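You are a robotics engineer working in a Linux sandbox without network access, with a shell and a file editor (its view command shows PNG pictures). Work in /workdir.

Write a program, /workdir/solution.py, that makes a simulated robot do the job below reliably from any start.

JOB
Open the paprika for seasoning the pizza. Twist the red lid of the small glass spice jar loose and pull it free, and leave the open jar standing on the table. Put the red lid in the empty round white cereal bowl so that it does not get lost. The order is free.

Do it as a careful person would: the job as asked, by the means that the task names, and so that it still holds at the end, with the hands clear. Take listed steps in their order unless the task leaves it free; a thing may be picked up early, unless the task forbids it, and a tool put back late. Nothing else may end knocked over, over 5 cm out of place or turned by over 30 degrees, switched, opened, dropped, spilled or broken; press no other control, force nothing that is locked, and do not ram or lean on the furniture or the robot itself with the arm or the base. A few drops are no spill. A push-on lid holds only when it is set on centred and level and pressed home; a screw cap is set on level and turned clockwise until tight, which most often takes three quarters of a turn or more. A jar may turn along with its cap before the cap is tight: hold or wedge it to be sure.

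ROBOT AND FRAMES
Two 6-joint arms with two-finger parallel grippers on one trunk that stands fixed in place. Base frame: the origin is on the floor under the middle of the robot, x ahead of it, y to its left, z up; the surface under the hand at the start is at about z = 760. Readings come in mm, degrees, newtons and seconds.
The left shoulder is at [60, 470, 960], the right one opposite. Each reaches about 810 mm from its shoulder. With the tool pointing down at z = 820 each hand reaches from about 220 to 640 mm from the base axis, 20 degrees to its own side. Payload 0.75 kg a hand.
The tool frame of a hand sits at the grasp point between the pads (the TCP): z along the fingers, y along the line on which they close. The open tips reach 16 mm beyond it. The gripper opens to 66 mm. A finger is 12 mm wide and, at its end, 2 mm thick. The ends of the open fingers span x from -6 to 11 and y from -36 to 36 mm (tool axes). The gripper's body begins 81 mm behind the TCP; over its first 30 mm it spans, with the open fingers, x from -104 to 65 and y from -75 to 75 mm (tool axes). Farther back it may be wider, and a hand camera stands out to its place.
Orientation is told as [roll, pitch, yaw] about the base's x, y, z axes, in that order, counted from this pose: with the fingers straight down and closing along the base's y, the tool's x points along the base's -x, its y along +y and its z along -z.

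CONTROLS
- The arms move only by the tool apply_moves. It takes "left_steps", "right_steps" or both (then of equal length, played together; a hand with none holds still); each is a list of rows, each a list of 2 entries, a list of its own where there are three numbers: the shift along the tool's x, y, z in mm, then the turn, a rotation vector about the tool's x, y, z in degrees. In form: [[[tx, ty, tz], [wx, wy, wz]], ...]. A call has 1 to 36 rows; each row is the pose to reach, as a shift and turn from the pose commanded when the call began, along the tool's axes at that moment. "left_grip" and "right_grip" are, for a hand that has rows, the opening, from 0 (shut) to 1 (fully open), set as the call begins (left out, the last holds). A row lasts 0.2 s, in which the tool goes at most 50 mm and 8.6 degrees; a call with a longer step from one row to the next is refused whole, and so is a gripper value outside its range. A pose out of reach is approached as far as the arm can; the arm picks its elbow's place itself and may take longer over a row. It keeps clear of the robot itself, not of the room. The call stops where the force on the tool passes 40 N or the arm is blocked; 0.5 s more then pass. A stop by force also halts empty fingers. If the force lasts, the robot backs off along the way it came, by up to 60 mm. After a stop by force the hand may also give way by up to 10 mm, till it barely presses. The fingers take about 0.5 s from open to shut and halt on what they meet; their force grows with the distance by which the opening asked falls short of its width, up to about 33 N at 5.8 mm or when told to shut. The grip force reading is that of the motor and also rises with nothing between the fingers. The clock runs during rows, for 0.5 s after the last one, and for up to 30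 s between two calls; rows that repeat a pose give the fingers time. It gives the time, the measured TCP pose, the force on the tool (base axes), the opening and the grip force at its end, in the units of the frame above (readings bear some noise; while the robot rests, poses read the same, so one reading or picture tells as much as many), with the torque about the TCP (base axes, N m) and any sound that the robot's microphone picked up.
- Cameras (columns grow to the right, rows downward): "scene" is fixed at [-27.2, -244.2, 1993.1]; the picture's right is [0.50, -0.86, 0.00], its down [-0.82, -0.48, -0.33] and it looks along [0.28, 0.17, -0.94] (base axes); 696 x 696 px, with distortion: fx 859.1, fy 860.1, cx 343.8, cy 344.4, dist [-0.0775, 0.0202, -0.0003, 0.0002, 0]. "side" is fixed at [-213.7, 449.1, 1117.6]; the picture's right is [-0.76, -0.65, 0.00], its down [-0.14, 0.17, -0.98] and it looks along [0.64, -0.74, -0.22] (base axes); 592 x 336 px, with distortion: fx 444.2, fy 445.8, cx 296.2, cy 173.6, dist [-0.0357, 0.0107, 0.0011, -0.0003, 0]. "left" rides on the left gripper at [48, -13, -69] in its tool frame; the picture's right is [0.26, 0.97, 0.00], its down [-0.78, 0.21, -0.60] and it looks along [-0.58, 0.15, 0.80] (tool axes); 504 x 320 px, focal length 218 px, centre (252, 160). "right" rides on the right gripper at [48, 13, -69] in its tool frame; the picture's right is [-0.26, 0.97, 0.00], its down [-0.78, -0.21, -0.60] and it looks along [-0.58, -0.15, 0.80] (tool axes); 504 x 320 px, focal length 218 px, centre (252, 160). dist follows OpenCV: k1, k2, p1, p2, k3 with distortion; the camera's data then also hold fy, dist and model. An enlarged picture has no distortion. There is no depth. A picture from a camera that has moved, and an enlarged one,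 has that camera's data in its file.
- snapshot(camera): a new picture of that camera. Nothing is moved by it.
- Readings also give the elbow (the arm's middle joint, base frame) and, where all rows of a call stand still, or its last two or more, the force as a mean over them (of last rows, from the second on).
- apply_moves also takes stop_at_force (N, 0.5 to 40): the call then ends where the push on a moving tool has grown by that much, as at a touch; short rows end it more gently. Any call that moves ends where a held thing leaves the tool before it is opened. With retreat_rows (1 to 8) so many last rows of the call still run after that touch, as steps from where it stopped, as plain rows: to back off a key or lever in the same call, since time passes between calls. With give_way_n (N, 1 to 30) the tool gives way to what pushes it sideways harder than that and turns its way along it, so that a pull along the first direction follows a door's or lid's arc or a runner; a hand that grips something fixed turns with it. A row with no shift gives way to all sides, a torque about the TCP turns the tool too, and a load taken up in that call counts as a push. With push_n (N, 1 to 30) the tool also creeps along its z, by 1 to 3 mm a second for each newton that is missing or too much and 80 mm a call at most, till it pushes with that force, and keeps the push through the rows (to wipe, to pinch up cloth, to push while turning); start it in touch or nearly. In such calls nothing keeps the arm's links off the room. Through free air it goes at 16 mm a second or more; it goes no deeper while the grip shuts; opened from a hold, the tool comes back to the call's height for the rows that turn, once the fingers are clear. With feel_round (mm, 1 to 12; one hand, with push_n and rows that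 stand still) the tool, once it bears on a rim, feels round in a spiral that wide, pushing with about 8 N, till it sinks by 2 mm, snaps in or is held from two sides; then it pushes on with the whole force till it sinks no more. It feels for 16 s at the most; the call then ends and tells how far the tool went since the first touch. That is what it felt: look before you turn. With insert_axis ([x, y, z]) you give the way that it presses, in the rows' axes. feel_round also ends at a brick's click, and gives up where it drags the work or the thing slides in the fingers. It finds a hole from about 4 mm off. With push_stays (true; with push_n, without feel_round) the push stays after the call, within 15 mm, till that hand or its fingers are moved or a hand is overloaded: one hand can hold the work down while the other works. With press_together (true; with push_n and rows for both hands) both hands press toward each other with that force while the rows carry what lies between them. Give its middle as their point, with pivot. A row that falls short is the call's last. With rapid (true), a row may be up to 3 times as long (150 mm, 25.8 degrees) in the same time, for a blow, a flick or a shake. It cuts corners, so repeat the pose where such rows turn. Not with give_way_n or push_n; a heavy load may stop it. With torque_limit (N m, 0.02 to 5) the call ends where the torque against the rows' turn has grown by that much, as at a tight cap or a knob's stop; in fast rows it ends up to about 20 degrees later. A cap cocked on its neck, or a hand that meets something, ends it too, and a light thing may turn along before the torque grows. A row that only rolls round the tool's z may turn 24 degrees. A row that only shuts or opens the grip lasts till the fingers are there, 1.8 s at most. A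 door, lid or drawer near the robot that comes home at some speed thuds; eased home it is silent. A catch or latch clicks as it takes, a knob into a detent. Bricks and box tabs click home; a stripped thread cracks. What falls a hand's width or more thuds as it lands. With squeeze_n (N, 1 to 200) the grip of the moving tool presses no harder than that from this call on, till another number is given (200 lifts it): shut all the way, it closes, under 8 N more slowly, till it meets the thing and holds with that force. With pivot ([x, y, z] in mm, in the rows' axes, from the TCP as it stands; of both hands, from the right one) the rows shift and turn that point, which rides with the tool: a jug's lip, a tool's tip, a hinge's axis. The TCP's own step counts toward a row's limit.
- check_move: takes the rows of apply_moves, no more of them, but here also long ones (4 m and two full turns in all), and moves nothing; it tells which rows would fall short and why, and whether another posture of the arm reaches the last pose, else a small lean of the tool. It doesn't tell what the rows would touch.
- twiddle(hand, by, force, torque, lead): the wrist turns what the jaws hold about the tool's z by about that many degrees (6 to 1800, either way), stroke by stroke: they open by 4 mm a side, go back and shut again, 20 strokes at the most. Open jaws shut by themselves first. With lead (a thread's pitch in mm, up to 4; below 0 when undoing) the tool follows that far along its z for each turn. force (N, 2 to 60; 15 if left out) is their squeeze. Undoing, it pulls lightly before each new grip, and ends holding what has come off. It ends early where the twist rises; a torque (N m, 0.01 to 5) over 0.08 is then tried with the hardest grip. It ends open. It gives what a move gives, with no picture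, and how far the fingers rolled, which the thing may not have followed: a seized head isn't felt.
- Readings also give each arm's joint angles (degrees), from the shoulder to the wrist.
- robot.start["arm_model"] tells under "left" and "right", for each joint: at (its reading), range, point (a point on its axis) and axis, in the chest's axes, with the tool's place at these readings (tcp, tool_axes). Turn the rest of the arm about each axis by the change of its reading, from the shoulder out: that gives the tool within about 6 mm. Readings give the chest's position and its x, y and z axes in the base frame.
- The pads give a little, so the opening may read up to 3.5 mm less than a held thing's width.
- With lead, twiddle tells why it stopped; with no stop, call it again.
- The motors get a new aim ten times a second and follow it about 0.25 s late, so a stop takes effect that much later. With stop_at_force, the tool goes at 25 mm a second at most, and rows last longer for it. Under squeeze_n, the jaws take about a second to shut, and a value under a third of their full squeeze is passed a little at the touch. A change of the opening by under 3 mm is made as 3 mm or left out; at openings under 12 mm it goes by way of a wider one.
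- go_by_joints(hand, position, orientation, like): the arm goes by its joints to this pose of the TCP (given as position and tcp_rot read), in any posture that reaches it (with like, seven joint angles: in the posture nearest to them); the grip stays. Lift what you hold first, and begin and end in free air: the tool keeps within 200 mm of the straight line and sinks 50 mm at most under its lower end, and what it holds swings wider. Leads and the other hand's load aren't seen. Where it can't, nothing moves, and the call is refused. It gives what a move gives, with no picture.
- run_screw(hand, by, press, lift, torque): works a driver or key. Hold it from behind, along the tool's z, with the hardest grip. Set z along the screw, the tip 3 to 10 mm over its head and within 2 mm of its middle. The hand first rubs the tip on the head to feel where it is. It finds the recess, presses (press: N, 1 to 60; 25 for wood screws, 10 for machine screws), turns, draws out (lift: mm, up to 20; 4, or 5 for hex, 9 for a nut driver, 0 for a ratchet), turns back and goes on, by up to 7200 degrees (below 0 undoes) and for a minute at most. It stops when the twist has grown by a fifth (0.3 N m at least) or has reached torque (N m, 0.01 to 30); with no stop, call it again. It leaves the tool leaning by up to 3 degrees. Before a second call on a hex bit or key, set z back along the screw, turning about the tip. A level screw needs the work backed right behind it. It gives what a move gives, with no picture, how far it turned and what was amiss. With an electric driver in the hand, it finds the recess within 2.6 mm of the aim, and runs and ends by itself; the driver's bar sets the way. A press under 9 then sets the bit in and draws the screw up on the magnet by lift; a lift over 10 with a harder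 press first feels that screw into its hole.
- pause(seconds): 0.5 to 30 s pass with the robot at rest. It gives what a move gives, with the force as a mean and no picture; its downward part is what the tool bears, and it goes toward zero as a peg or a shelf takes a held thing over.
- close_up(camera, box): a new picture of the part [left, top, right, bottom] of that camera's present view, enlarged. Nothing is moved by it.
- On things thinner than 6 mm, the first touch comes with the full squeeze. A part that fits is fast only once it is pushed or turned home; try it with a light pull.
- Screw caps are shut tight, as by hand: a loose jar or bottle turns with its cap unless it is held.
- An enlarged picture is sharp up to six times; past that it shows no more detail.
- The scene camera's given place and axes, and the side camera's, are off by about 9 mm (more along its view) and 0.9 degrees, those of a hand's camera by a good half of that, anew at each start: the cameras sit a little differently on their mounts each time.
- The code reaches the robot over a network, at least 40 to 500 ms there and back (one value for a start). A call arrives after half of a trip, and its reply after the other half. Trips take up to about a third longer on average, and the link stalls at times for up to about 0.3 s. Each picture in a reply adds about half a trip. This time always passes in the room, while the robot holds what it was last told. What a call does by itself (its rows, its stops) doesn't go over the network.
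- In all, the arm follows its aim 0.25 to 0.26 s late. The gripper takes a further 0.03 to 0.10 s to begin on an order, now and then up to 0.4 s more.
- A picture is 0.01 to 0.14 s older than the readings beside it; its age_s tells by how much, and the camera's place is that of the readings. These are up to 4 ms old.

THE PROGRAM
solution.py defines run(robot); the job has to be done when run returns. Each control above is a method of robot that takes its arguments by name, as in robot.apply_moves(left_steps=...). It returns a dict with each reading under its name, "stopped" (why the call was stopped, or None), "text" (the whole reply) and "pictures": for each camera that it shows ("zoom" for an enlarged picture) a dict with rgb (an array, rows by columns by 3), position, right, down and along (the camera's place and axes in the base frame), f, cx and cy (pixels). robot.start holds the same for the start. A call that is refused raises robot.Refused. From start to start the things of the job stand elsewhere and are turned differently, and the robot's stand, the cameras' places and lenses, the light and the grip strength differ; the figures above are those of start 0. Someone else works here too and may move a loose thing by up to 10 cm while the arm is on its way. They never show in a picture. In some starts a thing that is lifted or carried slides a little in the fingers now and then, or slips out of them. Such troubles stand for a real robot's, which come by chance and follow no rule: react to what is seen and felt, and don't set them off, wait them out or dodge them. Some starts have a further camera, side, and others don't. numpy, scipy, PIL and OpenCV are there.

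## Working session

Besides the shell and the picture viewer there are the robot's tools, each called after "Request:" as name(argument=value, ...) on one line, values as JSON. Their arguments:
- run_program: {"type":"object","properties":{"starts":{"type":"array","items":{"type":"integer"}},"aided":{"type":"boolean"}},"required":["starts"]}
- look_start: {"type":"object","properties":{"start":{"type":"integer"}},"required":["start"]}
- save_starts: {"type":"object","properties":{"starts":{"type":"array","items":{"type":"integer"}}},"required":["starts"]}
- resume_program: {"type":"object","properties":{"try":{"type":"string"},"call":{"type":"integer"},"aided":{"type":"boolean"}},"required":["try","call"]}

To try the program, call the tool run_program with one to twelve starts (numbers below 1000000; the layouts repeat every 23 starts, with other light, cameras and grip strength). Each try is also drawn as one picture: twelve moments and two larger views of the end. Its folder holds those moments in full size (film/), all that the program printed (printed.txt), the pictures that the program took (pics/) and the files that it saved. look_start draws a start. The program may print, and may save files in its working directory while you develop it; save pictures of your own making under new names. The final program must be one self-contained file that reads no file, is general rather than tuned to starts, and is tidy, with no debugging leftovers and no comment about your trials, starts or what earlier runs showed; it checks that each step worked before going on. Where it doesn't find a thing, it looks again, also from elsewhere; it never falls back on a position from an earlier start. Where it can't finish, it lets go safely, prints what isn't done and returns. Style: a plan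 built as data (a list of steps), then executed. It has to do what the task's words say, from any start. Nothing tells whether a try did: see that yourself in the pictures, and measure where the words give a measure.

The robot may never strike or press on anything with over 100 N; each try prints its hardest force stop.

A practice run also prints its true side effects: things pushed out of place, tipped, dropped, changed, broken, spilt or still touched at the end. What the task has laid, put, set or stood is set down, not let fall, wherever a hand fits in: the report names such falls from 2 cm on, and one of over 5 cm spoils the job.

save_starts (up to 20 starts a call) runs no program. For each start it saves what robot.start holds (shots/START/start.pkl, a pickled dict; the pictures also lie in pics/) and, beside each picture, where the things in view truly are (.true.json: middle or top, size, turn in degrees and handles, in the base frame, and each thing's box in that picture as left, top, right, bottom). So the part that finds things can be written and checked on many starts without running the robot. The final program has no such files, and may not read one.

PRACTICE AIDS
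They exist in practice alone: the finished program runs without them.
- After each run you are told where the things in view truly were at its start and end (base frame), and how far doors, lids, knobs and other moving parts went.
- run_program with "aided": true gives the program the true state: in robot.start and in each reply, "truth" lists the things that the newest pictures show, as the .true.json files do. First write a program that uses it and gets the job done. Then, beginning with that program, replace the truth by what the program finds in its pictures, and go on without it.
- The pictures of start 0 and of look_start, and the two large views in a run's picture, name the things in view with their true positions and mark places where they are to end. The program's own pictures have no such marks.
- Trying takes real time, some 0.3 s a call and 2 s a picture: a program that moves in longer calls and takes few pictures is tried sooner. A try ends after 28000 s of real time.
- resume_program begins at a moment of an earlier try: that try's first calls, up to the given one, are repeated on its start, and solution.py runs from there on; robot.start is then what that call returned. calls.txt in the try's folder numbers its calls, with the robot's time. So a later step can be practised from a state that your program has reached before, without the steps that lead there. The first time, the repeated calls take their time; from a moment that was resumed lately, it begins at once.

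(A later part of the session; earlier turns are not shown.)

View /tmp/m0.png

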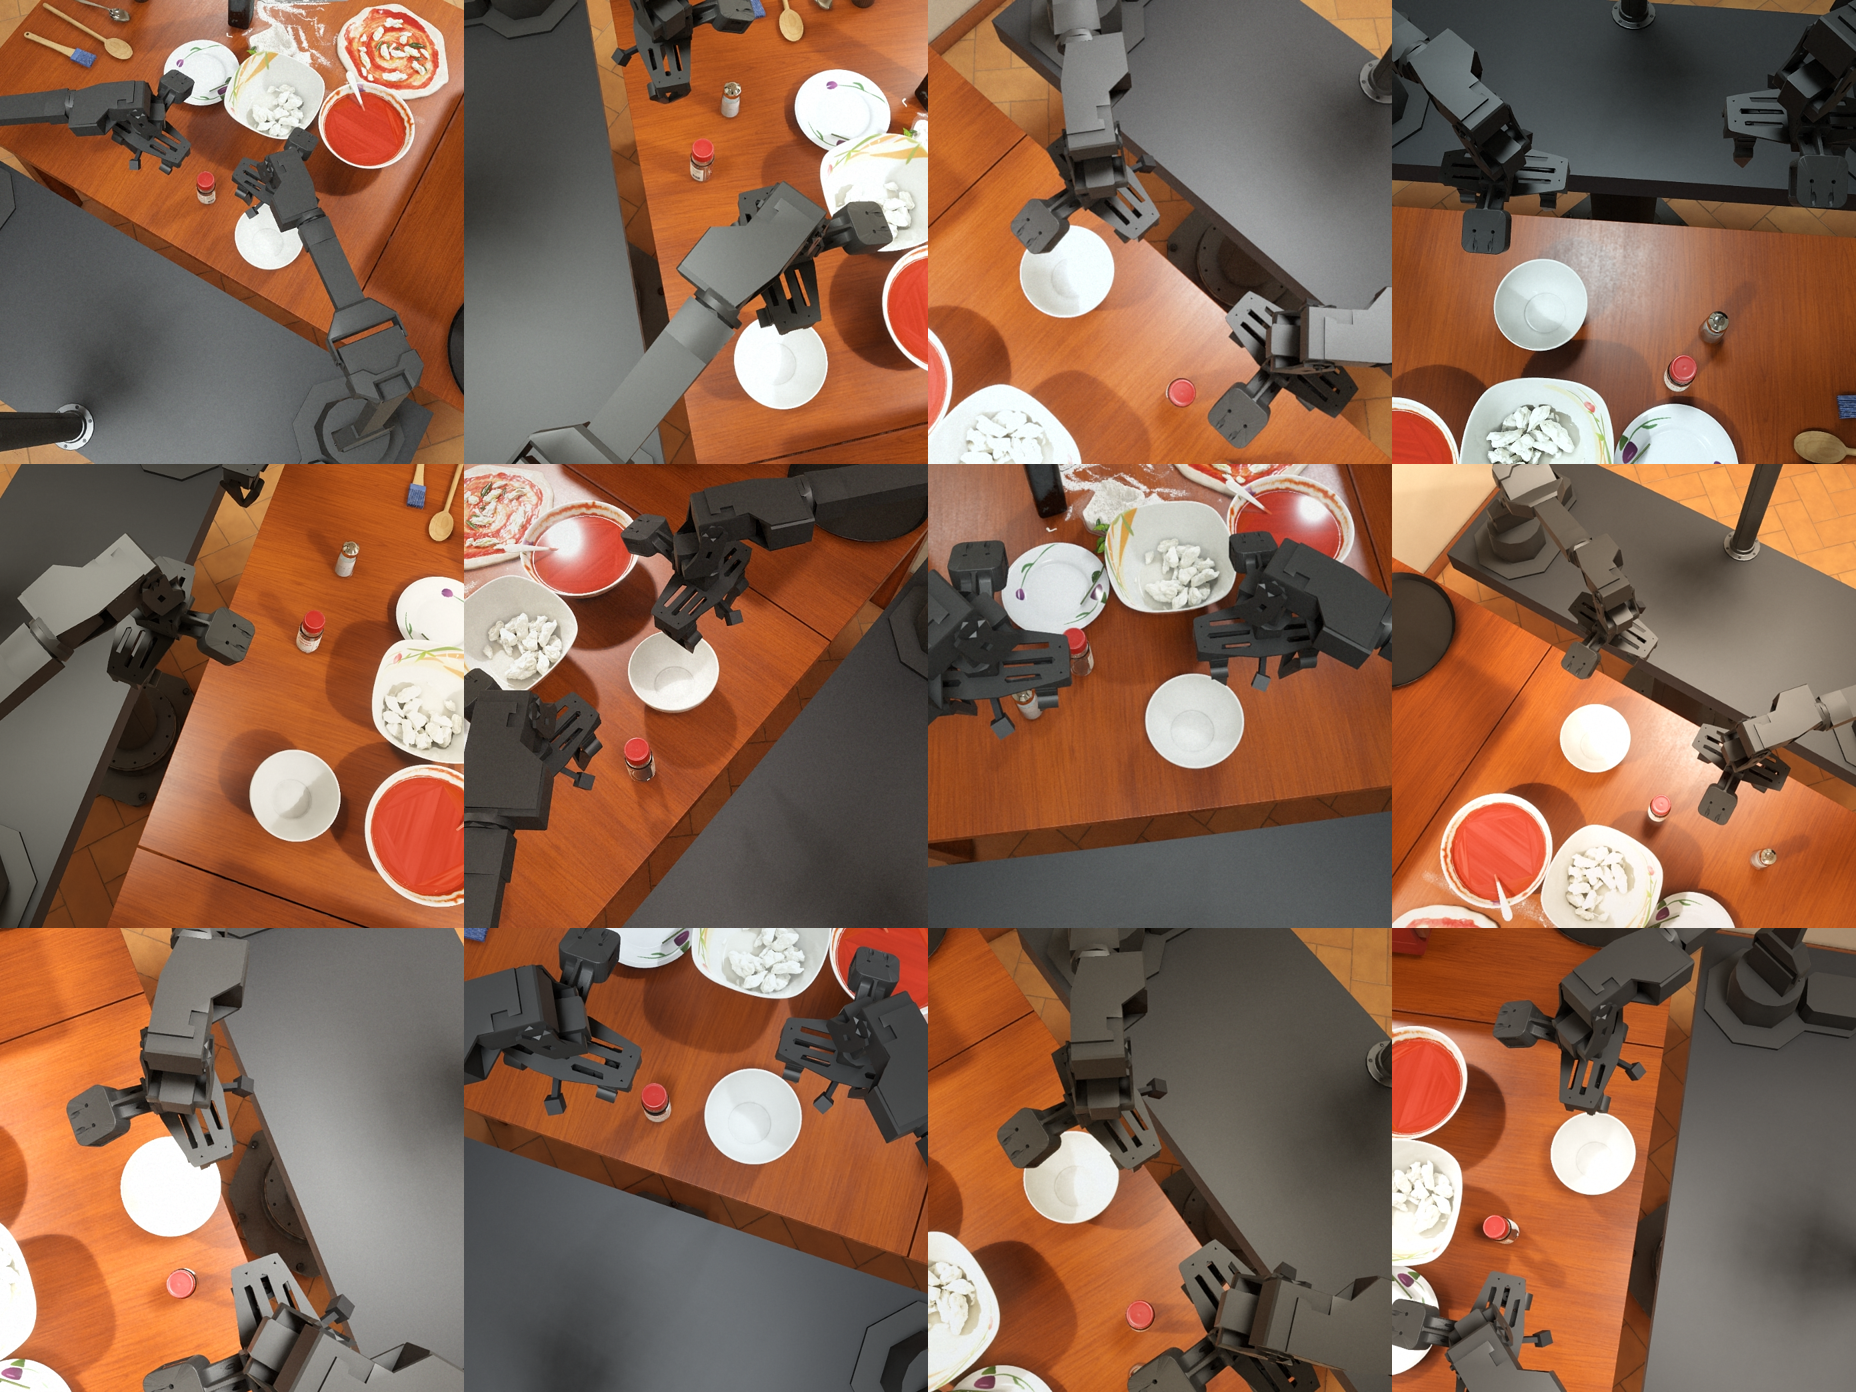

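View /tmp/m1.png

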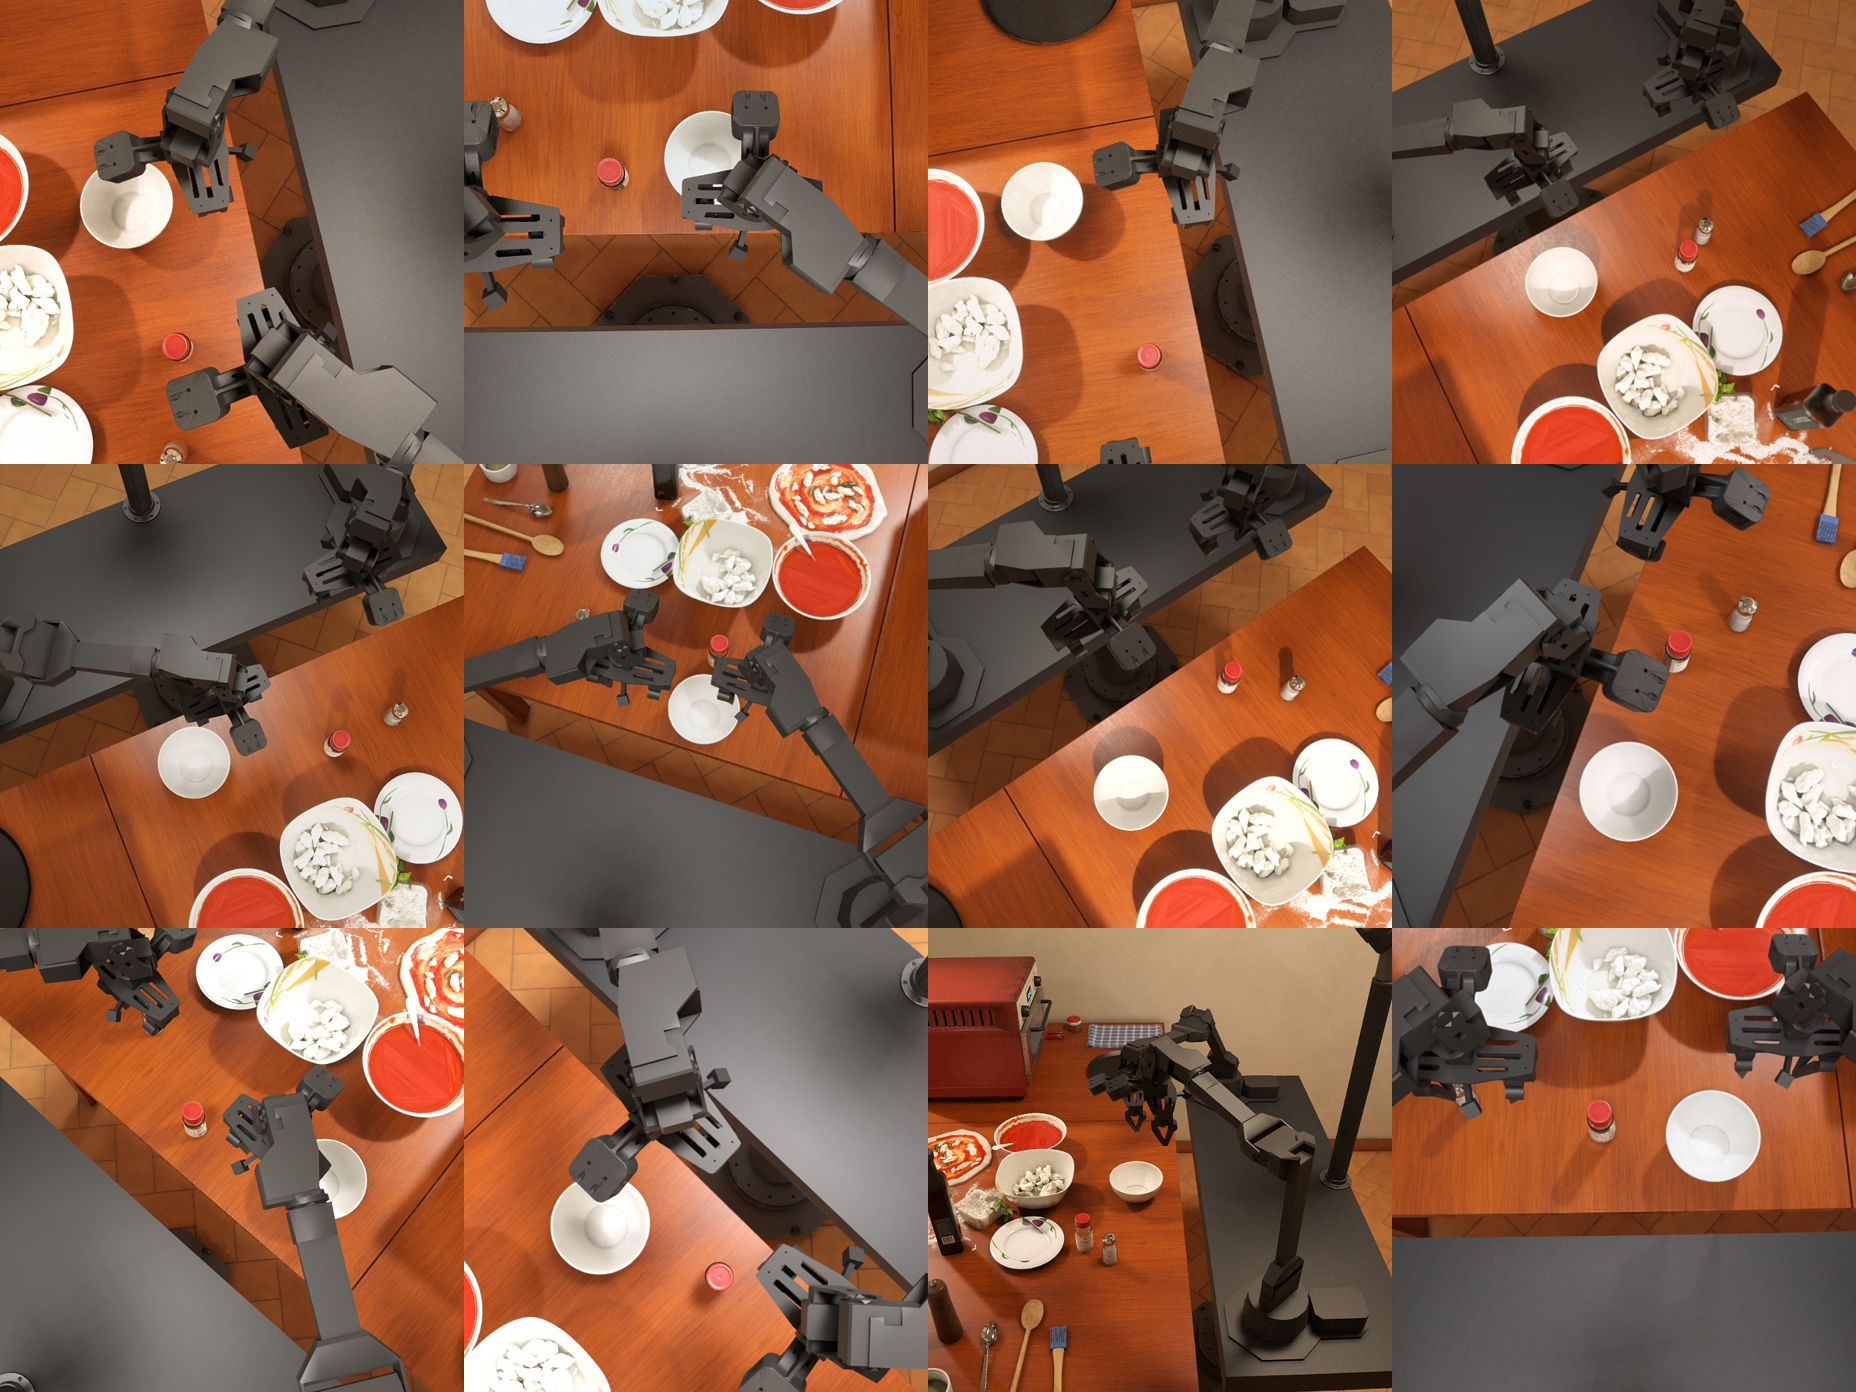

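```bash
cd /workdir; python3 - <<'E'
from PIL import Image
import pickle
W=Image.new('RGB',(4*444,6*252))
for i in range(24):
    im=Image.open(f'/workdir/shots/{i}/pics/000_side.png').resize((444,252))
    W.paste(im,((i%4)*444,(i//4)*252))
W.save(f'/tmp/m0.png')
for s in range(40):
    st=pickle.load(open(f'shots/{s}/start.pkl','rb'))
    print(s,[(c,p['position'].round().tolist(),p['along'].round(2).tolist(),p['f'],p['rgb'].shape[:2]) for c,p in st['pictures'].items() if c in('scene','side')], st['pictures']['left']['f'],st['pictures']['right']['f'])
E
```

```text
0 [('scene', [-27.0, -244.0, 1993.0], [0.28, 0.17, -0.94], 859.1, (696, 696)), ('side', [-214.0, 449.0, 1118.0], [0.64, -0.74, -0.22], 444.2, (336, 592))] 217.8 217.8
1 [('scene', [218.0, -379.0, 1721.0], [0.07, 0.32, -0.95], 824.9, (696, 696)), ('side', [252.0, 611.0, 1113.0], [-0.05, -0.97, -0.23], 444.2, (336, 592))] 217.8 217.8
2 [('scene', [449.0, 59.0, 1692.0], [-0.21, -0.19, -0.96], 846.5, (696, 696)), ('side', [103.0, -719.0, 1210.0], [0.34, 0.87, -0.34], 444.2, (336, 592))] 217.8 217.8
3 [('scene', [629.0, 26.0, 1656.0], [-0.41, -0.02, -0.91], 824.7, (696, 696)), ('side', [1019.0, -203.0, 1207.0], [-0.89, 0.27, -0.36], 436.7, (336, 592))] 217.8 217.8
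4 [('scene', [441.0, -313.0, 1683.0], [-0.11, 0.31, -0.94], 775.6, (696, 696)), ('side', [729.0, -674.0, 1210.0], [-0.49, 0.78, -0.39], 410.9, (336, 592))] 217.8 217.8
5 [('scene', [78.0, 193.0, 1664.0], [0.27, -0.33, -0.9], 859.1, (696, 696)), ('side', [-232.0, -507.0, 1261.0], [0.68, 0.61, -0.4], 444.2, (336, 592))] 217.8 217.8
6 [('scene', [77.0, 57.0, 1640.0], [0.36, -0.04, -0.93], 859.1, (696, 696)), ('side', [586.0, 643.0, 1173.0], [-0.35, -0.88, -0.31], 436.2, (336, 592))] 217.8 217.8
7 [('scene', [644.0, 161.0, 2000.0], [-0.3, -0.18, -0.94], 859.1, (696, 696)), ('side', [1204.0, -487.0, 1317.0], [-0.81, 0.46, -0.36], 444.2, (336, 592))] 217.8 217.8
8 [('scene', [316.0, 115.0, 1685.0], [-0.07, -0.17, -0.98], 859.1, (696, 696)), ('side', [-233.0, 526.0, 1091.0], [0.68, -0.72, -0.15], 444.2, (336, 592))] 217.8 217.8
9 [('scene', [148.0, -86.0, 1688.0], [0.12, 0.04, -0.99], 859.1, (696, 696)), ('side', [-30.0, -1079.0, 1129.0], [0.29, 0.95, -0.15], 444.2, (336, 592))] 217.8 217.8
10 [('scene', [385.0, 128.0, 1694.0], [-0.18, -0.26, -0.95], 859.1, (696, 696)), ('side', [753.0, -538.0, 1238.0], [-0.64, 0.63, -0.43], 409.0, (336, 592))] 217.8 217.8
11 [('scene', [247.0, 90.0, 1698.0], [0.04, -0.22, -0.97], 768.3, (696, 696)), ('side', [966.0, -210.0, 1141.0], [-0.93, 0.28, -0.26], 444.1, (336, 592))] 217.8 217.8
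12 [('scene', [371.0, 134.0, 1696.0], [-0.05, -0.23, -0.97], 859.1, (696, 696)), ('side', [610.0, 633.0, 1206.0], [-0.35, -0.88, -0.33], 444.2, (336, 592))] 217.8 217.8
13 [('scene', [302.0, 6.0, 1706.0], [0.03, -0.02, -1.0], 859.1, (696, 696)), ('side', [705.0, 627.0, 1142.0], [-0.46, -0.86, -0.23], 444.2, (336, 592))] 217.8 217.8
14 [('scene', [366.0, 189.0, 1796.0], [-0.05, -0.26, -0.96], 846.2, (696, 696)), ('side', [999.0, -409.0, 1268.0], [-0.73, 0.49, -0.47], 417.4, (336, 592))] 217.8 217.8
15 [('scene', [711.0, -164.0, 1981.0], [-0.31, 0.17, -0.93], 859.1, (696, 696)), ('side', [615.0, 639.0, 1199.0], [-0.39, -0.86, -0.34], 435.7, (336, 592))] 217.8 217.8
16 [('scene', [587.0, -111.0, 2016.0], [-0.23, 0.1, -0.97], 859.1, (696, 696)), ('side', [768.0, 546.0, 1193.0], [-0.6, -0.72, -0.35], 410.9, (336, 592))] 217.8 217.8
17 [('scene', [36.0, -124.0, 1969.0], [0.28, 0.09, -0.96], 859.1, (696, 696)), ('side', [968.0, -61.0, 1164.0], [-0.95, 0.03, -0.31], 417.6, (336, 592))] 217.8 217.8
18 [('scene', [584.0, -271.0, 1725.0], [-0.24, 0.18, -0.95], 657.0, (696, 696)), ('side', [903.0, -637.0, 1270.0], [-0.64, 0.6, -0.48], 405.2, (336, 592))] 217.8 217.8
19 [('scene', [407.0, -201.0, 1667.0], [-0.09, 0.25, -0.96], 836.8, (696, 696)), ('side', [760.0, -551.0, 1146.0], [-0.66, 0.69, -0.29], 406.9, (336, 592))] 217.8 217.8
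20 [('scene', [172.0, -167.0, 1740.0], [0.2, 0.17, -0.96], 771.9, (696, 696)), ('side', [50.0, 711.0, 1124.0], [0.43, -0.88, -0.2], 444.2, (336, 592))] 217.8 217.8
21 [('scene', [378.0, 49.0, 1709.0], [-0.13, -0.13, -0.98], 859.1, (696, 696)), ('side', [-210.0, 434.0, 1247.0], [0.69, -0.61, -0.39], 444.2, (336, 592))] 217.8 217.8
22 [('scene', [342.0, 1224.0, 1834.0], [-0.02, -0.8, -0.6], 859.1, (696, 696)), ('side', [250.0, 706.0, 1219.0], [0.11, -0.92, -0.39], 444.2, (336, 592))] 217.8 217.8
23 [('scene', [61.0, -0.0, 1692.0], [0.26, -0.0, -0.97], 859.1, (696, 696)), ('side', [-368.0, 822.0, 1230.0], [0.57, -0.79, -0.22], 444.2, (336, 592))] 217.8 217.8
24 [('scene', [131.0, -383.0, 1708.0], [0.19, 0.35, -0.92], 734.7, (696, 696)), ('side', [334.0, 612.0, 1097.0], [-0.15, -0.96, -0.23], 444.2, (336, 592))] 217.8 217.8
25 [('scene', [535.0, -217.0, 1676.0], [-0.19, 0.24, -0.95], 769.6, (696, 696)), ('side', [-184.0, 434.0, 1272.0], [0.67, -0.62, -0.41], 444.2, (336, 592))] 217.8 217.8
26 [('scene', [414.0, 171.0, 1678.0], [-0.08, -0.28, -0.96], 859.1, (696, 696)), ('side', [869.0, -484.0, 1194.0], [-0.69, 0.63, -0.36], 407.2, (336, 592))] 217.8 217.8
27 [('scene', [529.0, 102.0, 1725.0], [-0.19, -0.12, -0.97], 715.0, (696, 696)), ('side', [746.0, -679.0, 1156.0], [-0.51, 0.8, -0.31], 404.1, (336, 592))] 217.8 217.8
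28 [('scene', [332.0, -42.0, 1718.0], [-0.12, -0.05, -0.99], 859.1, (696, 696)), ('side', [686.0, 528.0, 1204.0], [-0.53, -0.79, -0.31], 444.2, (336, 592))] 217.8 217.8
29 [('scene', [120.0, 89.0, 1665.0], [0.29, -0.07, -0.95], 809.8, (696, 696)), ('side', [911.0, -247.0, 1220.0], [-0.82, 0.41, -0.39], 430.8, (336, 592))] 217.8 217.8
30 [('scene', [97.0, -104.0, 1667.0], [0.27, 0.21, -0.94], 841.9, (696, 696)), ('side', [859.0, 460.0, 1218.0], [-0.72, -0.6, -0.36], 444.2, (336, 592))] 217.8 217.8
31 [('scene', [87.0, 278.0, 1640.0], [0.24, -0.41, -0.88], 859.1, (696, 696)), ('side', [-298.0, 453.0, 1176.0], [0.78, -0.57, -0.25], 444.2, (336, 592))] 217.8 217.8
32 [('scene', [172.0, 77.0, 1685.0], [0.07, -0.2, -0.98], 859.1, (696, 696)), ('side', [204.0, -755.0, 1145.0], [0.11, 0.96, -0.28], 444.2, (336, 592))] 217.8 217.8
33 [('scene', [333.0, -168.0, 1709.0], [-0.11, 0.12, -0.99], 777.3, (696, 696)), ('side', [211.0, -722.0, 1261.0], [0.08, 0.9, -0.43], 444.2, (336, 592))] 217.8 217.8
34 [('scene', [547.0, -35.0, 1626.0], [-0.4, -0.04, -0.92], 737.3, (696, 696)), ('side', [792.0, 821.0, 1213.0], [-0.46, -0.85, -0.26], 444.2, (336, 592))] 217.8 217.8
35 [('scene', [478.0, 165.0, 1690.0], [-0.19, -0.28, -0.94], 852.7, (696, 696)), ('side', [577.0, 680.0, 1146.0], [-0.3, -0.92, -0.24], 444.2, (336, 592))] 217.8 217.8
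36 [('scene', [617.0, -121.0, 1654.0], [-0.32, 0.16, -0.93], 785.6, (696, 696)), ('side', [-156.0, 488.0, 1224.0], [0.68, -0.66, -0.31], 444.2, (336, 592))] 217.8 217.8
37 [('scene', [528.0, -49.0, 1743.0], [-0.22, 0.03, -0.97], 761.6, (696, 696)), ('side', [1123.0, -56.0, 1157.0], [-0.96, -0.01, -0.27], 444.2, (336, 592))] 217.8 217.8
38 [('scene', [396.0, -184.0, 1704.0], [-0.12, 0.18, -0.98], 693.6, (696, 696)), ('side', [278.0, 774.0, 1105.0], [0.06, -0.98, -0.21], 444.2, (336, 592))] 217.8 217.8
39 [('scene', [571.0, -40.0, 1657.0], [-0.33, 0.07, -0.94], 773.1, (696, 696)), ('side', [-243.0, 418.0, 1142.0], [0.77, -0.6, -0.21], 444.2, (336, 592))] 217.8 217.8
```

View /tmp/m0.png

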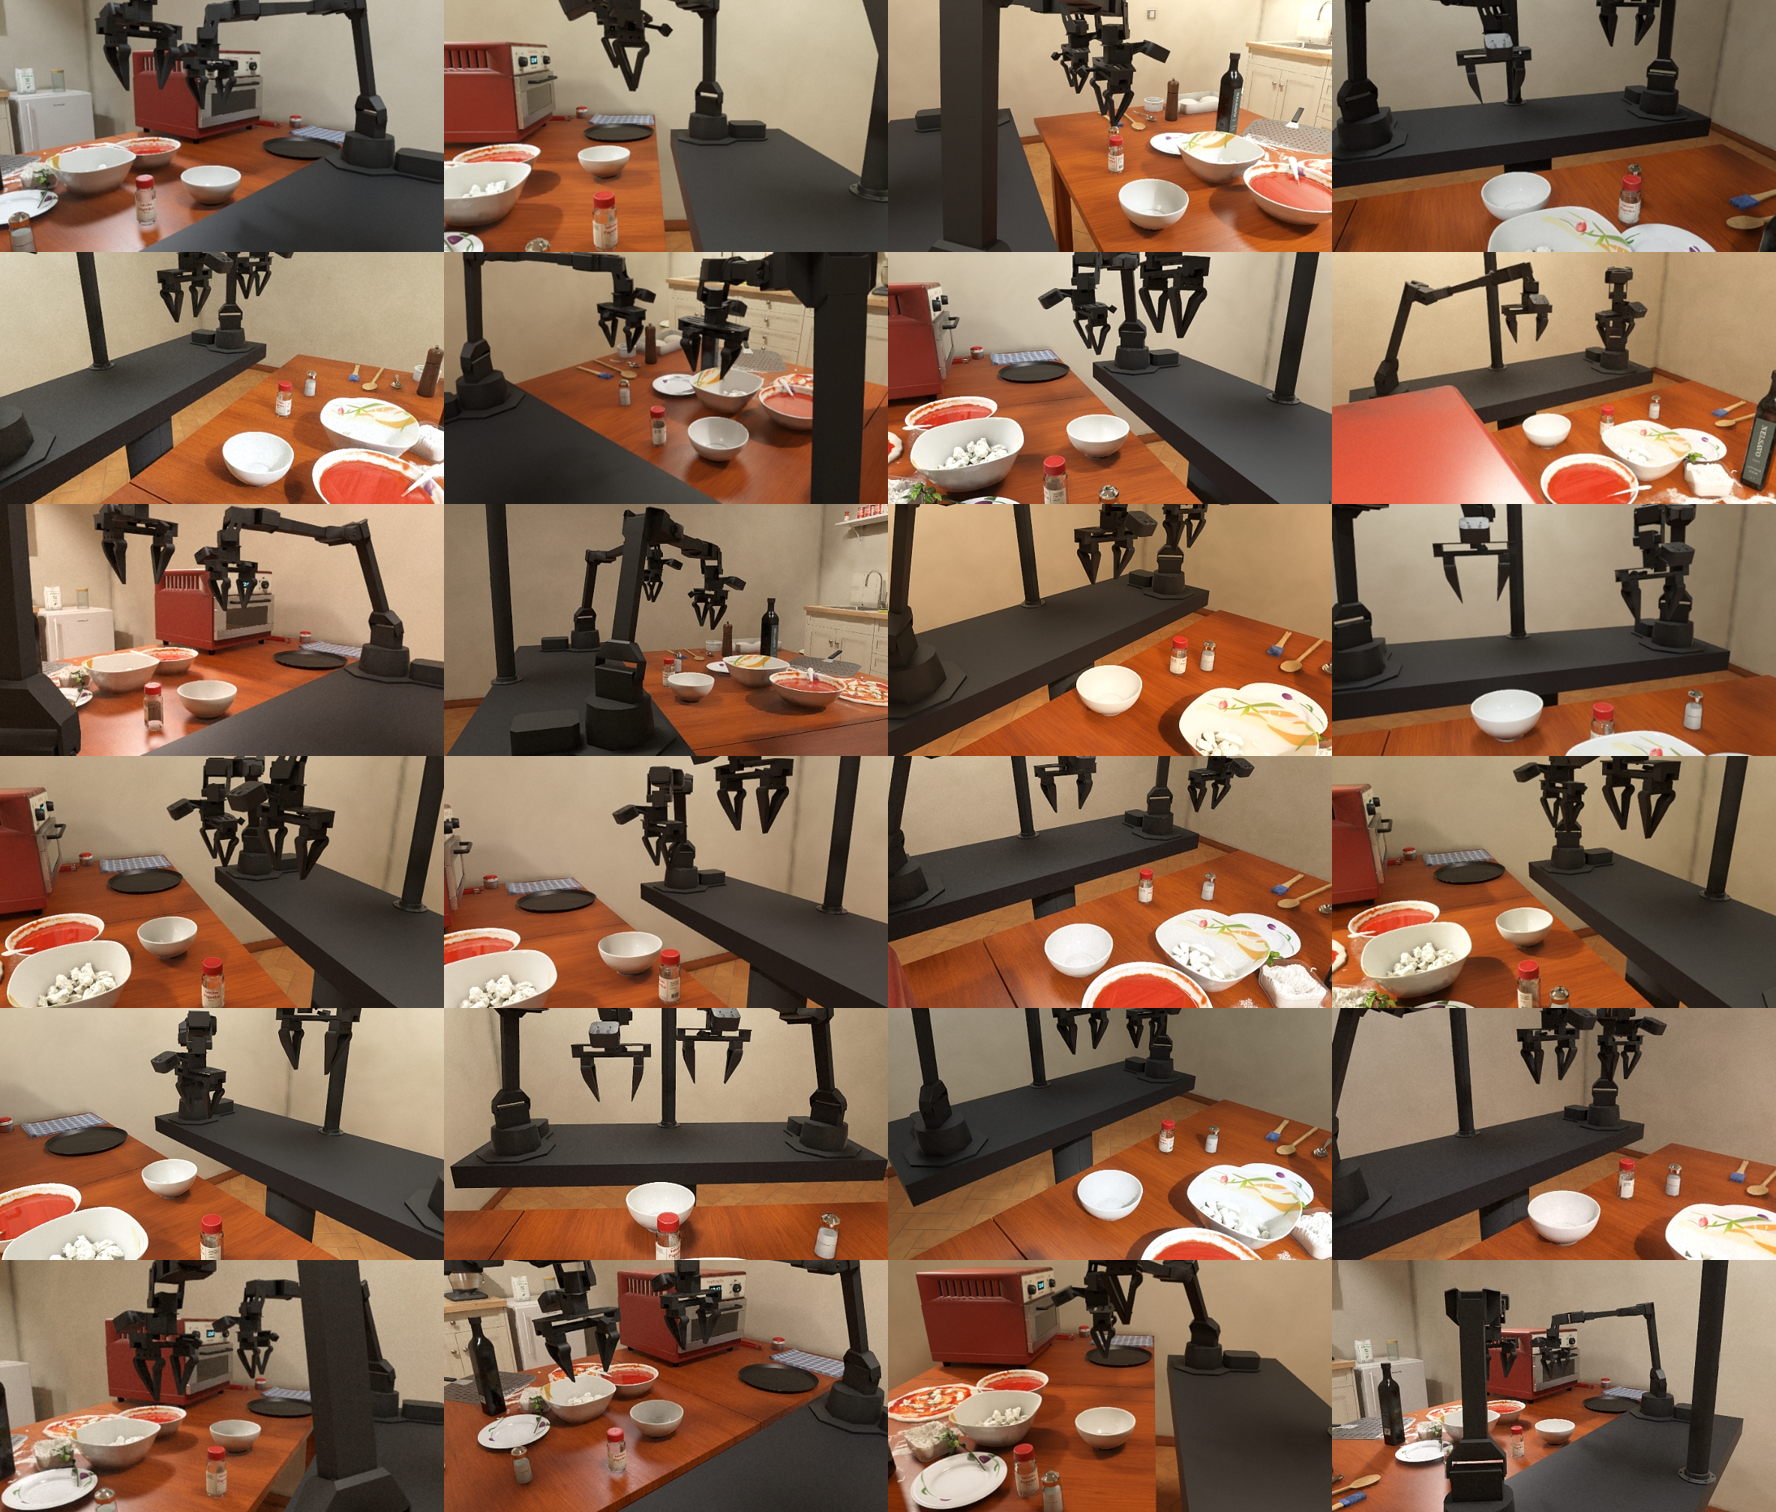

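```bash
cd /workdir; python3 - <<'E'
from PIL import Image
W=Image.new('RGB',(3*504,4*320))
for i,s in enumerate([1,2,3,6,8,13]):
    for j,c in enumerate(['left','right']):
        im=Image.open(f'/workdir/shots/{s}/pics/000_{c}.png')
        W.paste(im,((i%3)*504,((i//3)*2+j)*320))
W.save(f'/tmp/m0.png')
E
```

```text
(no output)
```

View /tmp/m0.png

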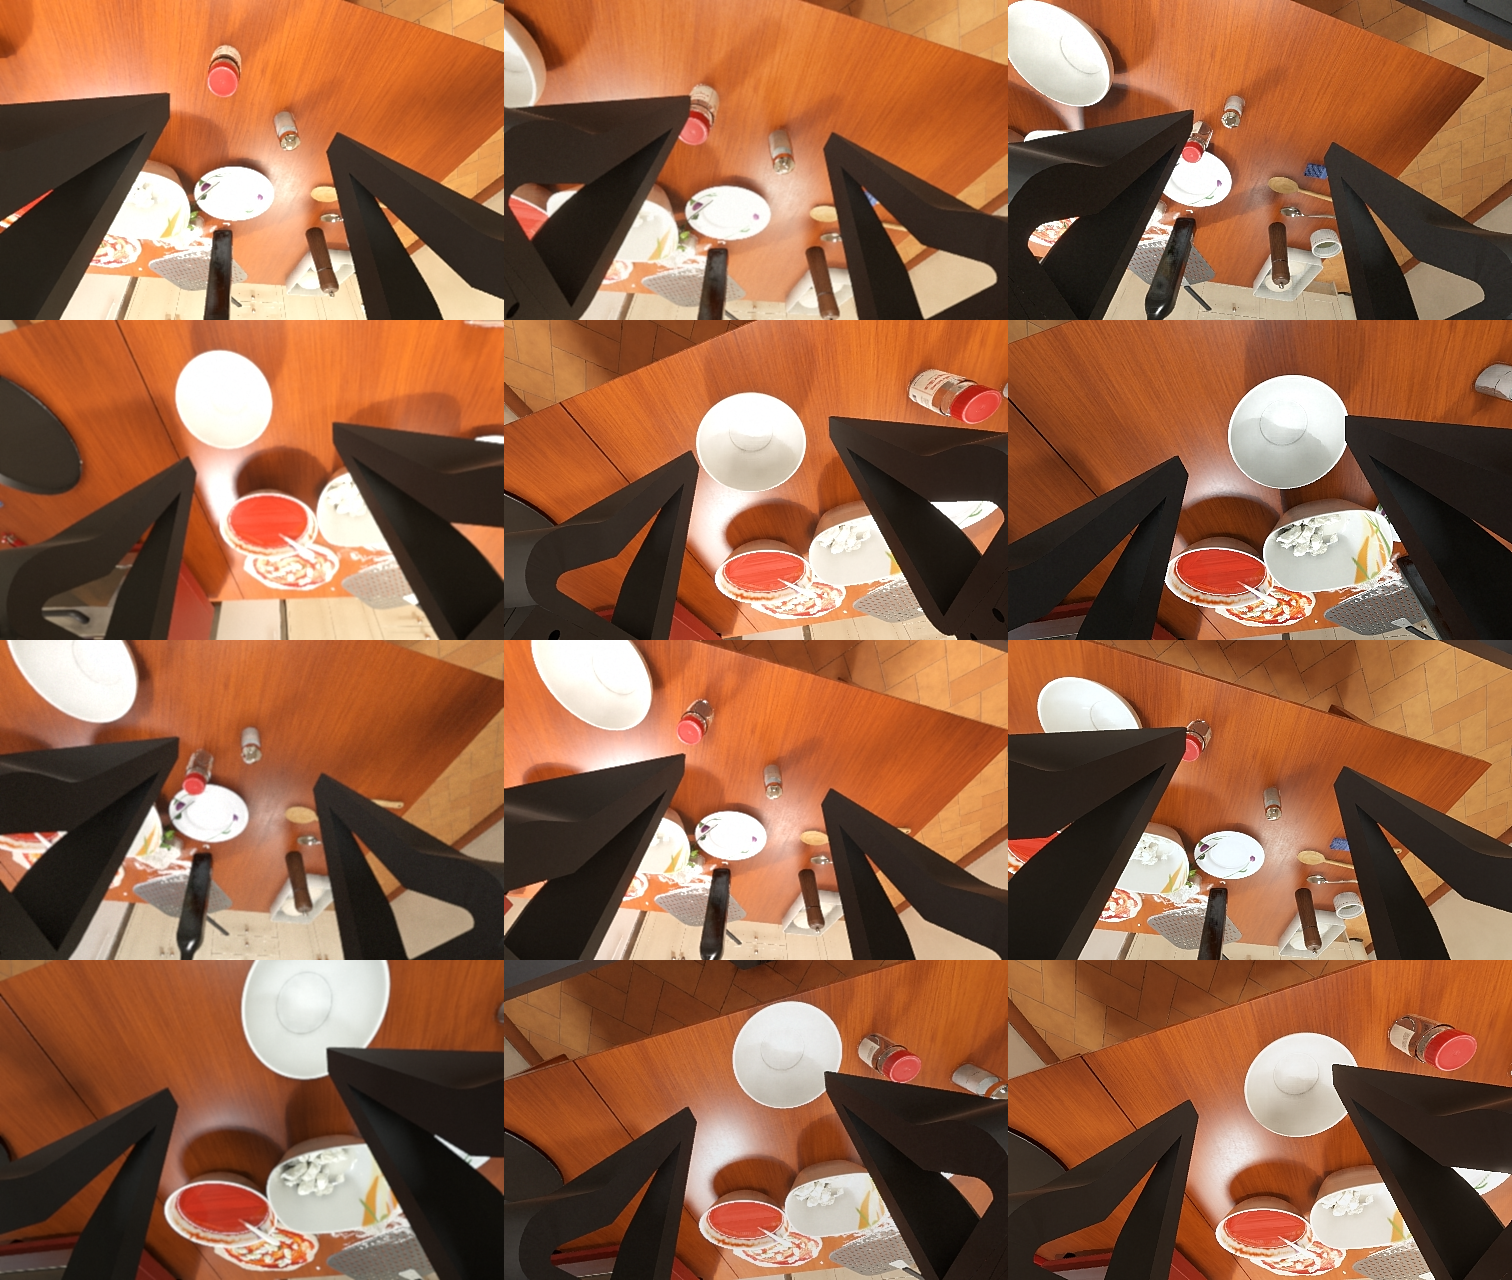

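```bash
mkdir -p /workdir/dev; cd /workdir; cat > dev/base.py <<'E'
import math, pickle, time
import numpy as np, cv2
from scipy.spatial.transform import Rotation as Rot
DOWN=np.diag([-1.,1.,-1.])
def rz(d): return Rot.from_euler('z',d,degrees=True).as_matrix()
def ry(d): return Rot.from_euler('y',d,degrees=True).as_matrix()
def tool(heading,lean=0.,roll=0.):
    return rz(heading)@ry(-lean)@DOWN@rz(roll)
def rpy(R): return Rot.from_matrix(R@DOWN).as_euler('xyz',degrees=True)
LOG=[]
class Bot:
    def __init__(s,robot):
        s.r=robot; s.last=robot.start; s.n=0
    def pose(s,h):
        return np.array(s.last[h+'_position']), Rot.from_euler('xyz',s.last[h+'_tcp_rot'],degrees=True).as_matrix()@DOWN
    def call(s,name,**k):
        r=getattr(s.r,name)(**k); s.n+=1
        if 'left_position' in r: s.last=r
        LOG.append((name,k,r))
        return r
    def rows(s,h,p,R,v=30,w=7):
        p0,R0=s.pose(h)
        d=R0.T@(np.array(p,float)-p0); rv=Rot.from_matrix(R0.T@R).as_rotvec(degrees=True)
        n=max(1,math.ceil(np.linalg.norm(d)/v),math.ceil(np.linalg.norm(rv)/w))
        return [[(d*i/n).tolist(),(rv*i/n).tolist()] for i in range(1,n+1)]
    def go(s,h,p,R,v=30,w=7,grip=None,**k):
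        rows=s.rows(h,p,R,v,w); rows=rows+rows[-1:]
        k[h+'_steps']=rows
        if grip is not None: k[h+'_grip']=grip
        r=s.call('apply_moves',**k)
        p1,R1=s.pose(h)
        print(s.n,h,'go',np.round(p,1),'err',np.round(p1-p,1),np.round(Rot.from_matrix(R1@R.T).as_rotvec(degrees=True),1),'F',r[h+'_ft_force'],'M',r[h+'_moment'],'q',r[h+'_joint angles'],r['stopped'])
        return r
    def grip(s,h,g,n=4,**k):
        r=s.call('apply_moves',**{h+'_steps':[[[0,0,0],[0,0,0]]]*n,h+'_grip':g},**k)
        print(s.n,h,'grip',g,r[h+'_finger_gap'],r[h+'_gripper_force'],r[h+'_position'],r[h+'_ft_force'],r['stopped'])
        return r
    def zoom(s,cam,pt,half_mm):
        pic=s.r.start['pictures'][cam]
        u=project(pic,pt); d=(np.array(pt)-pic['position'])@pic['along']; hw=half_mm*pic['f']/d
        H,W=pic['rgb'].shape[:2]
        return s.call('close_up',camera=cam,box=[max(0,int(u[0]-hw)),max(0,int(u[1]-hw)),min(W,int(u[0]+hw)),min(H,int(u[1]+hw))])
def project(pic,pt):
    d=np.array(pt,float)-pic['position']
    x=d@pic['right']/(d@pic['along']); y=d@pic['down']/(d@pic['along'])
    k=pic.get('dist',np.zeros(5)); r2=x*x+y*y; g=1+k[0]*r2+k[1]*r2*r2
    return np.array([pic['cx']+pic['f']*x*g,pic['cy']+pic.get('fy',pic['f'])*y*g])
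def truth(r,name):
    for t in r['truth']:
        if t['name']==name: return t
def dump(): pickle.dump(LOG,open('log.pkl','wb'))
E
cat > dev/e1.py <<'E'
def run(robot):
    b=Bot(robot); LOG.append(('start',{},robot.start))
    print(robot.start.keys(), type(robot.start['truth']))
    try:
        r=b.go('right',[300,-300,1050],tool(45))
        print(r['text']); print(list(r['pictures']), r.keys())
        # side camera of this start looks along -x
        r=b.go('left',[400,0,930],tool(-90))
        r=b.go('left',[400,0,930],tool(-90))
        r=b.zoom('side',[400,0,1020],140); print(r['text'],{k:(v.shape if k=='rgb' else v) for k,v in r['pictures']['zoom'].items()})
        r=b.go('left',[400,0,930],tool(0))
        r=b.go('left',[400,0,930],tool(0))
        r=b.zoom('side',[400,0,1020],140)
        r=b.call('check_move',left_steps=[[[0,-300,0],[0,0,0]],[[-300,0,0],[0,0,0]]]); print(r)
        r=b.call('snapshot',camera='left'); print(r['text'],r.keys())
        r=b.call('close_up',camera='left',box=[126,60,378,220]); print({k:(v.shape if k=='rgb' else v) for k,v in r['pictures']['zoom'].items()})
        r=b.call('close_up',camera='left',box=[0,0,504,320]); print({k:(v.shape if k=='rgb' else v) for k,v in r['pictures']['zoom'].items()})
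        r=b.call('pause',seconds=0.5); print(r['text'])
    finally:
        dump()
E
cat dev/base.py dev/e1.py > solution.py
```

```text
(no output)
```

Request:
run_program(starts=[17], aided=true)

```text
start 17: the program ran to its end; ended at 14 s after 12 calls; force stops 0; side effects: none; picture: runs/003_start17/film.png
truly, at the start (base frame, mm): spice jar middle [488.0, -35.0, 810.0], turned 133.0 degrees; lid middle [488.0, -35.0, 854.0], turned 133.0 degrees; small bowl middle [352.0, -45.0, 794.0], turned 79.0 degrees; salt shaker middle [470.0, 270.0, 804.0], turned -90.0 degrees; mozzarella piece middle [634.0, -19.0, 795.0], turned -87.0 degrees; mozzarella piece middle [632.0, 5.0, 794.0], turned -80.0 degrees; mozzarella piece middle [664.0, -42.0, 805.0], turned -89.0 degrees; mozzarella piece middle [647.0, -35.0, 784.0], turned -98.0 degrees; mozzarella piece middle [647.0, -11.0, 778.0], turned -88.0 degrees; mozzarella piece middle [671.0, -13.0, 801.0], turned -56.0 degrees; mozzarella piece middle [653.0, 8.0, 791.0], turned -92.0 degrees
truly, at the end (base frame, mm): spice jar middle [488.0, -35.0, 810.0], turned 133.0 degrees; lid middle [488.0, -35.0, 854.0], turned 133.0 degrees; small bowl middle [352.0, -45.0, 794.0], turned 79.0 degrees; mozzarella piece middle [632.0, 5.0, 794.0], turned -80.0 degrees; mozzarella piece middle [634.0, -19.0, 795.0], turned -87.0 degrees; mozzarella piece middle [653.0, 8.0, 791.0], turned -92.0 degrees; mozzarella piece middle [647.0, -35.0, 784.0], turned -98.0 degrees; mozzarella piece middle [647.0, -11.0, 778.0], turned -88.0 degrees; mozzarella piece middle [649.0, 35.0, 790.0], turned -100.0 degrees; mozzarella piece middle [664.0, -42.0, 805.0], turned -89.0 degrees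; mozzarella piece middle [671.0, -13.0, 801.0], turned -56.0 degrees; salt shaker middle [470.0, 270.0, 804.0], turned -90.0 degrees; mozzarella piece middle [663.0, 15.0, 778.0], turned -104.0 degrees; square bowl middle [684.0, 15.0, 804.0], turned -90.0 degrees; mozzarella piece middle [675.0, -39.0, 785.0], turned -95.0 degrees; mozzarella piece middle [688.0, -48.0, 798.0], turned -91.0 degrees
789.0]}, {'name': 'mozzarella piece', 'centre': [649.0, 35.0, 790.0], 'size': [61.0, 49.0, 19.0], 'yaw': -100.0, 'tilt': 61, 'foot_top_z': [752.0, 827.0]}, {'name': 'mozzarella piece', 'centre': [664.0, -42.0, 805.0], 'size': [52.0, 31.0, 17.0], 'yaw': -89.0, 'tilt': 23, 'foot_top_z': [785.0, 825.0]}, {'name': 'mozzarella piece', 'centre': [671.0, -13.0, 801.0], 'size': [34.0, 29.0, 19.0], 'yaw': -56.0, 'tilt': 79, 'foot_top_z': [777.0, 825.0]}, {'name': 'salt shaker', 'centre': [470.0, 270.0, 804.0], 'size': [42.0, 42.0, 88.0], 'yaw': -90.0, 'tilt': 0, 'foot_top_z': [760.0, 848.0]}, {'name': 'mozzarella piece', 'centre': [663.0, 15.0, 778.0], 'size': [47.0, 21.0, 21.0], 'yaw': -104.0, 'tilt': 71, 'foot_top_z': [757.0, 798.0]}, {'name': 'square bowl', 'centre': [684.0, 15.0, 804.0], 'size': [216.0, 216.0, 88.0], 'yaw': -90.0, 'tilt': 0, 'foot_top_z': [760.0, 848.0]}, {'name': 'mozzarella piece', 'centre': [675.0, -39.0, 785.0], 'size': [33.0, 24.0, 21.0], 'yaw': -95.0, 'tilt': 42, 'foot_top_z': [764.0, 806.0]}, {'name': 'mozzarella piece', 'centre': [688.0, -48.0, 798.0], 'size': [33.0, 24.0, 13.0], 'yaw': -91.0, 'tilt': 17, 'foot_top_z': [787.0, 809.0]}], 'pictures': {}}
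taken dict_keys(['stopped', 'text', 'taken', 'truth', 'pictures'])
{'position': array([350.8, -13.6, 996.3]), 'right': array([-0.2605,  0.9655,  0.0048]), 'down': array([0.7771, 0.2068, 0.5944]), 'along': array([ 0.5729,  0.1585, -0.8042]), 'f': 435.7, 'cx': 252.0, 'cy': 200.0, 'age_s': 0.047, 'rgb': (320, 504, 3)}
{'position': array([350.8, -13.6, 996.4]), 'right': array([-0.2605,  0.9655,  0.0047]), 'down': array([0.7771, 0.2068, 0.5944]), 'along': array([ 0.5729,  0.1585, -0.8042]), 'f': 217.8, 'cx': 252.0, 'cy': 160.0, 'age_s': 0.023, 'rgb': (320, 504, 3)}
time: 13.5
left_position: [399.4, 0.2, 927.8]
left_tcp_rot: [0.2, 0.2, 0.2]
left_ft_force: [13.2, -20.0, 1.5]
left_mean force: [13.82, -19.8, 0.22]
left_moment: [0.34, 0.11, 0.0]
left_finger_gap: 66.0
left_gripper_force: 0.1
left_joint angles: [54.1, 58.6, 0.0, 19.5, 0.1, 102.3, 54.3]
left_elbow: [227.8, 236.8, 1065.0]
right_position: [300.1, -299.6, 1047.3]
right_tcp_rot: [0.3, 0.6, 45.0]
right_ft_force: [5.2, 4.7, 1.4]
right_mean force: [5.94, 4.95, 1.42]
right_moment: [-0.04, 0.08, -0.02]
right_finger_gap: 66.0
right_gripper_force: 0.0
right_joint angles: [35.2, -11.7, 0.0, 105.3, 0.2, 87.1, -9.8]
right_elbow: [58.0, -472.0, 1266.1]
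chest position: [0.1, 0.0, 959.9]
chest axes: [[1.0, 0.0, 0.0], [0.0, 1.0, 0.0], [0.0, 0.0, 1.0]]
```

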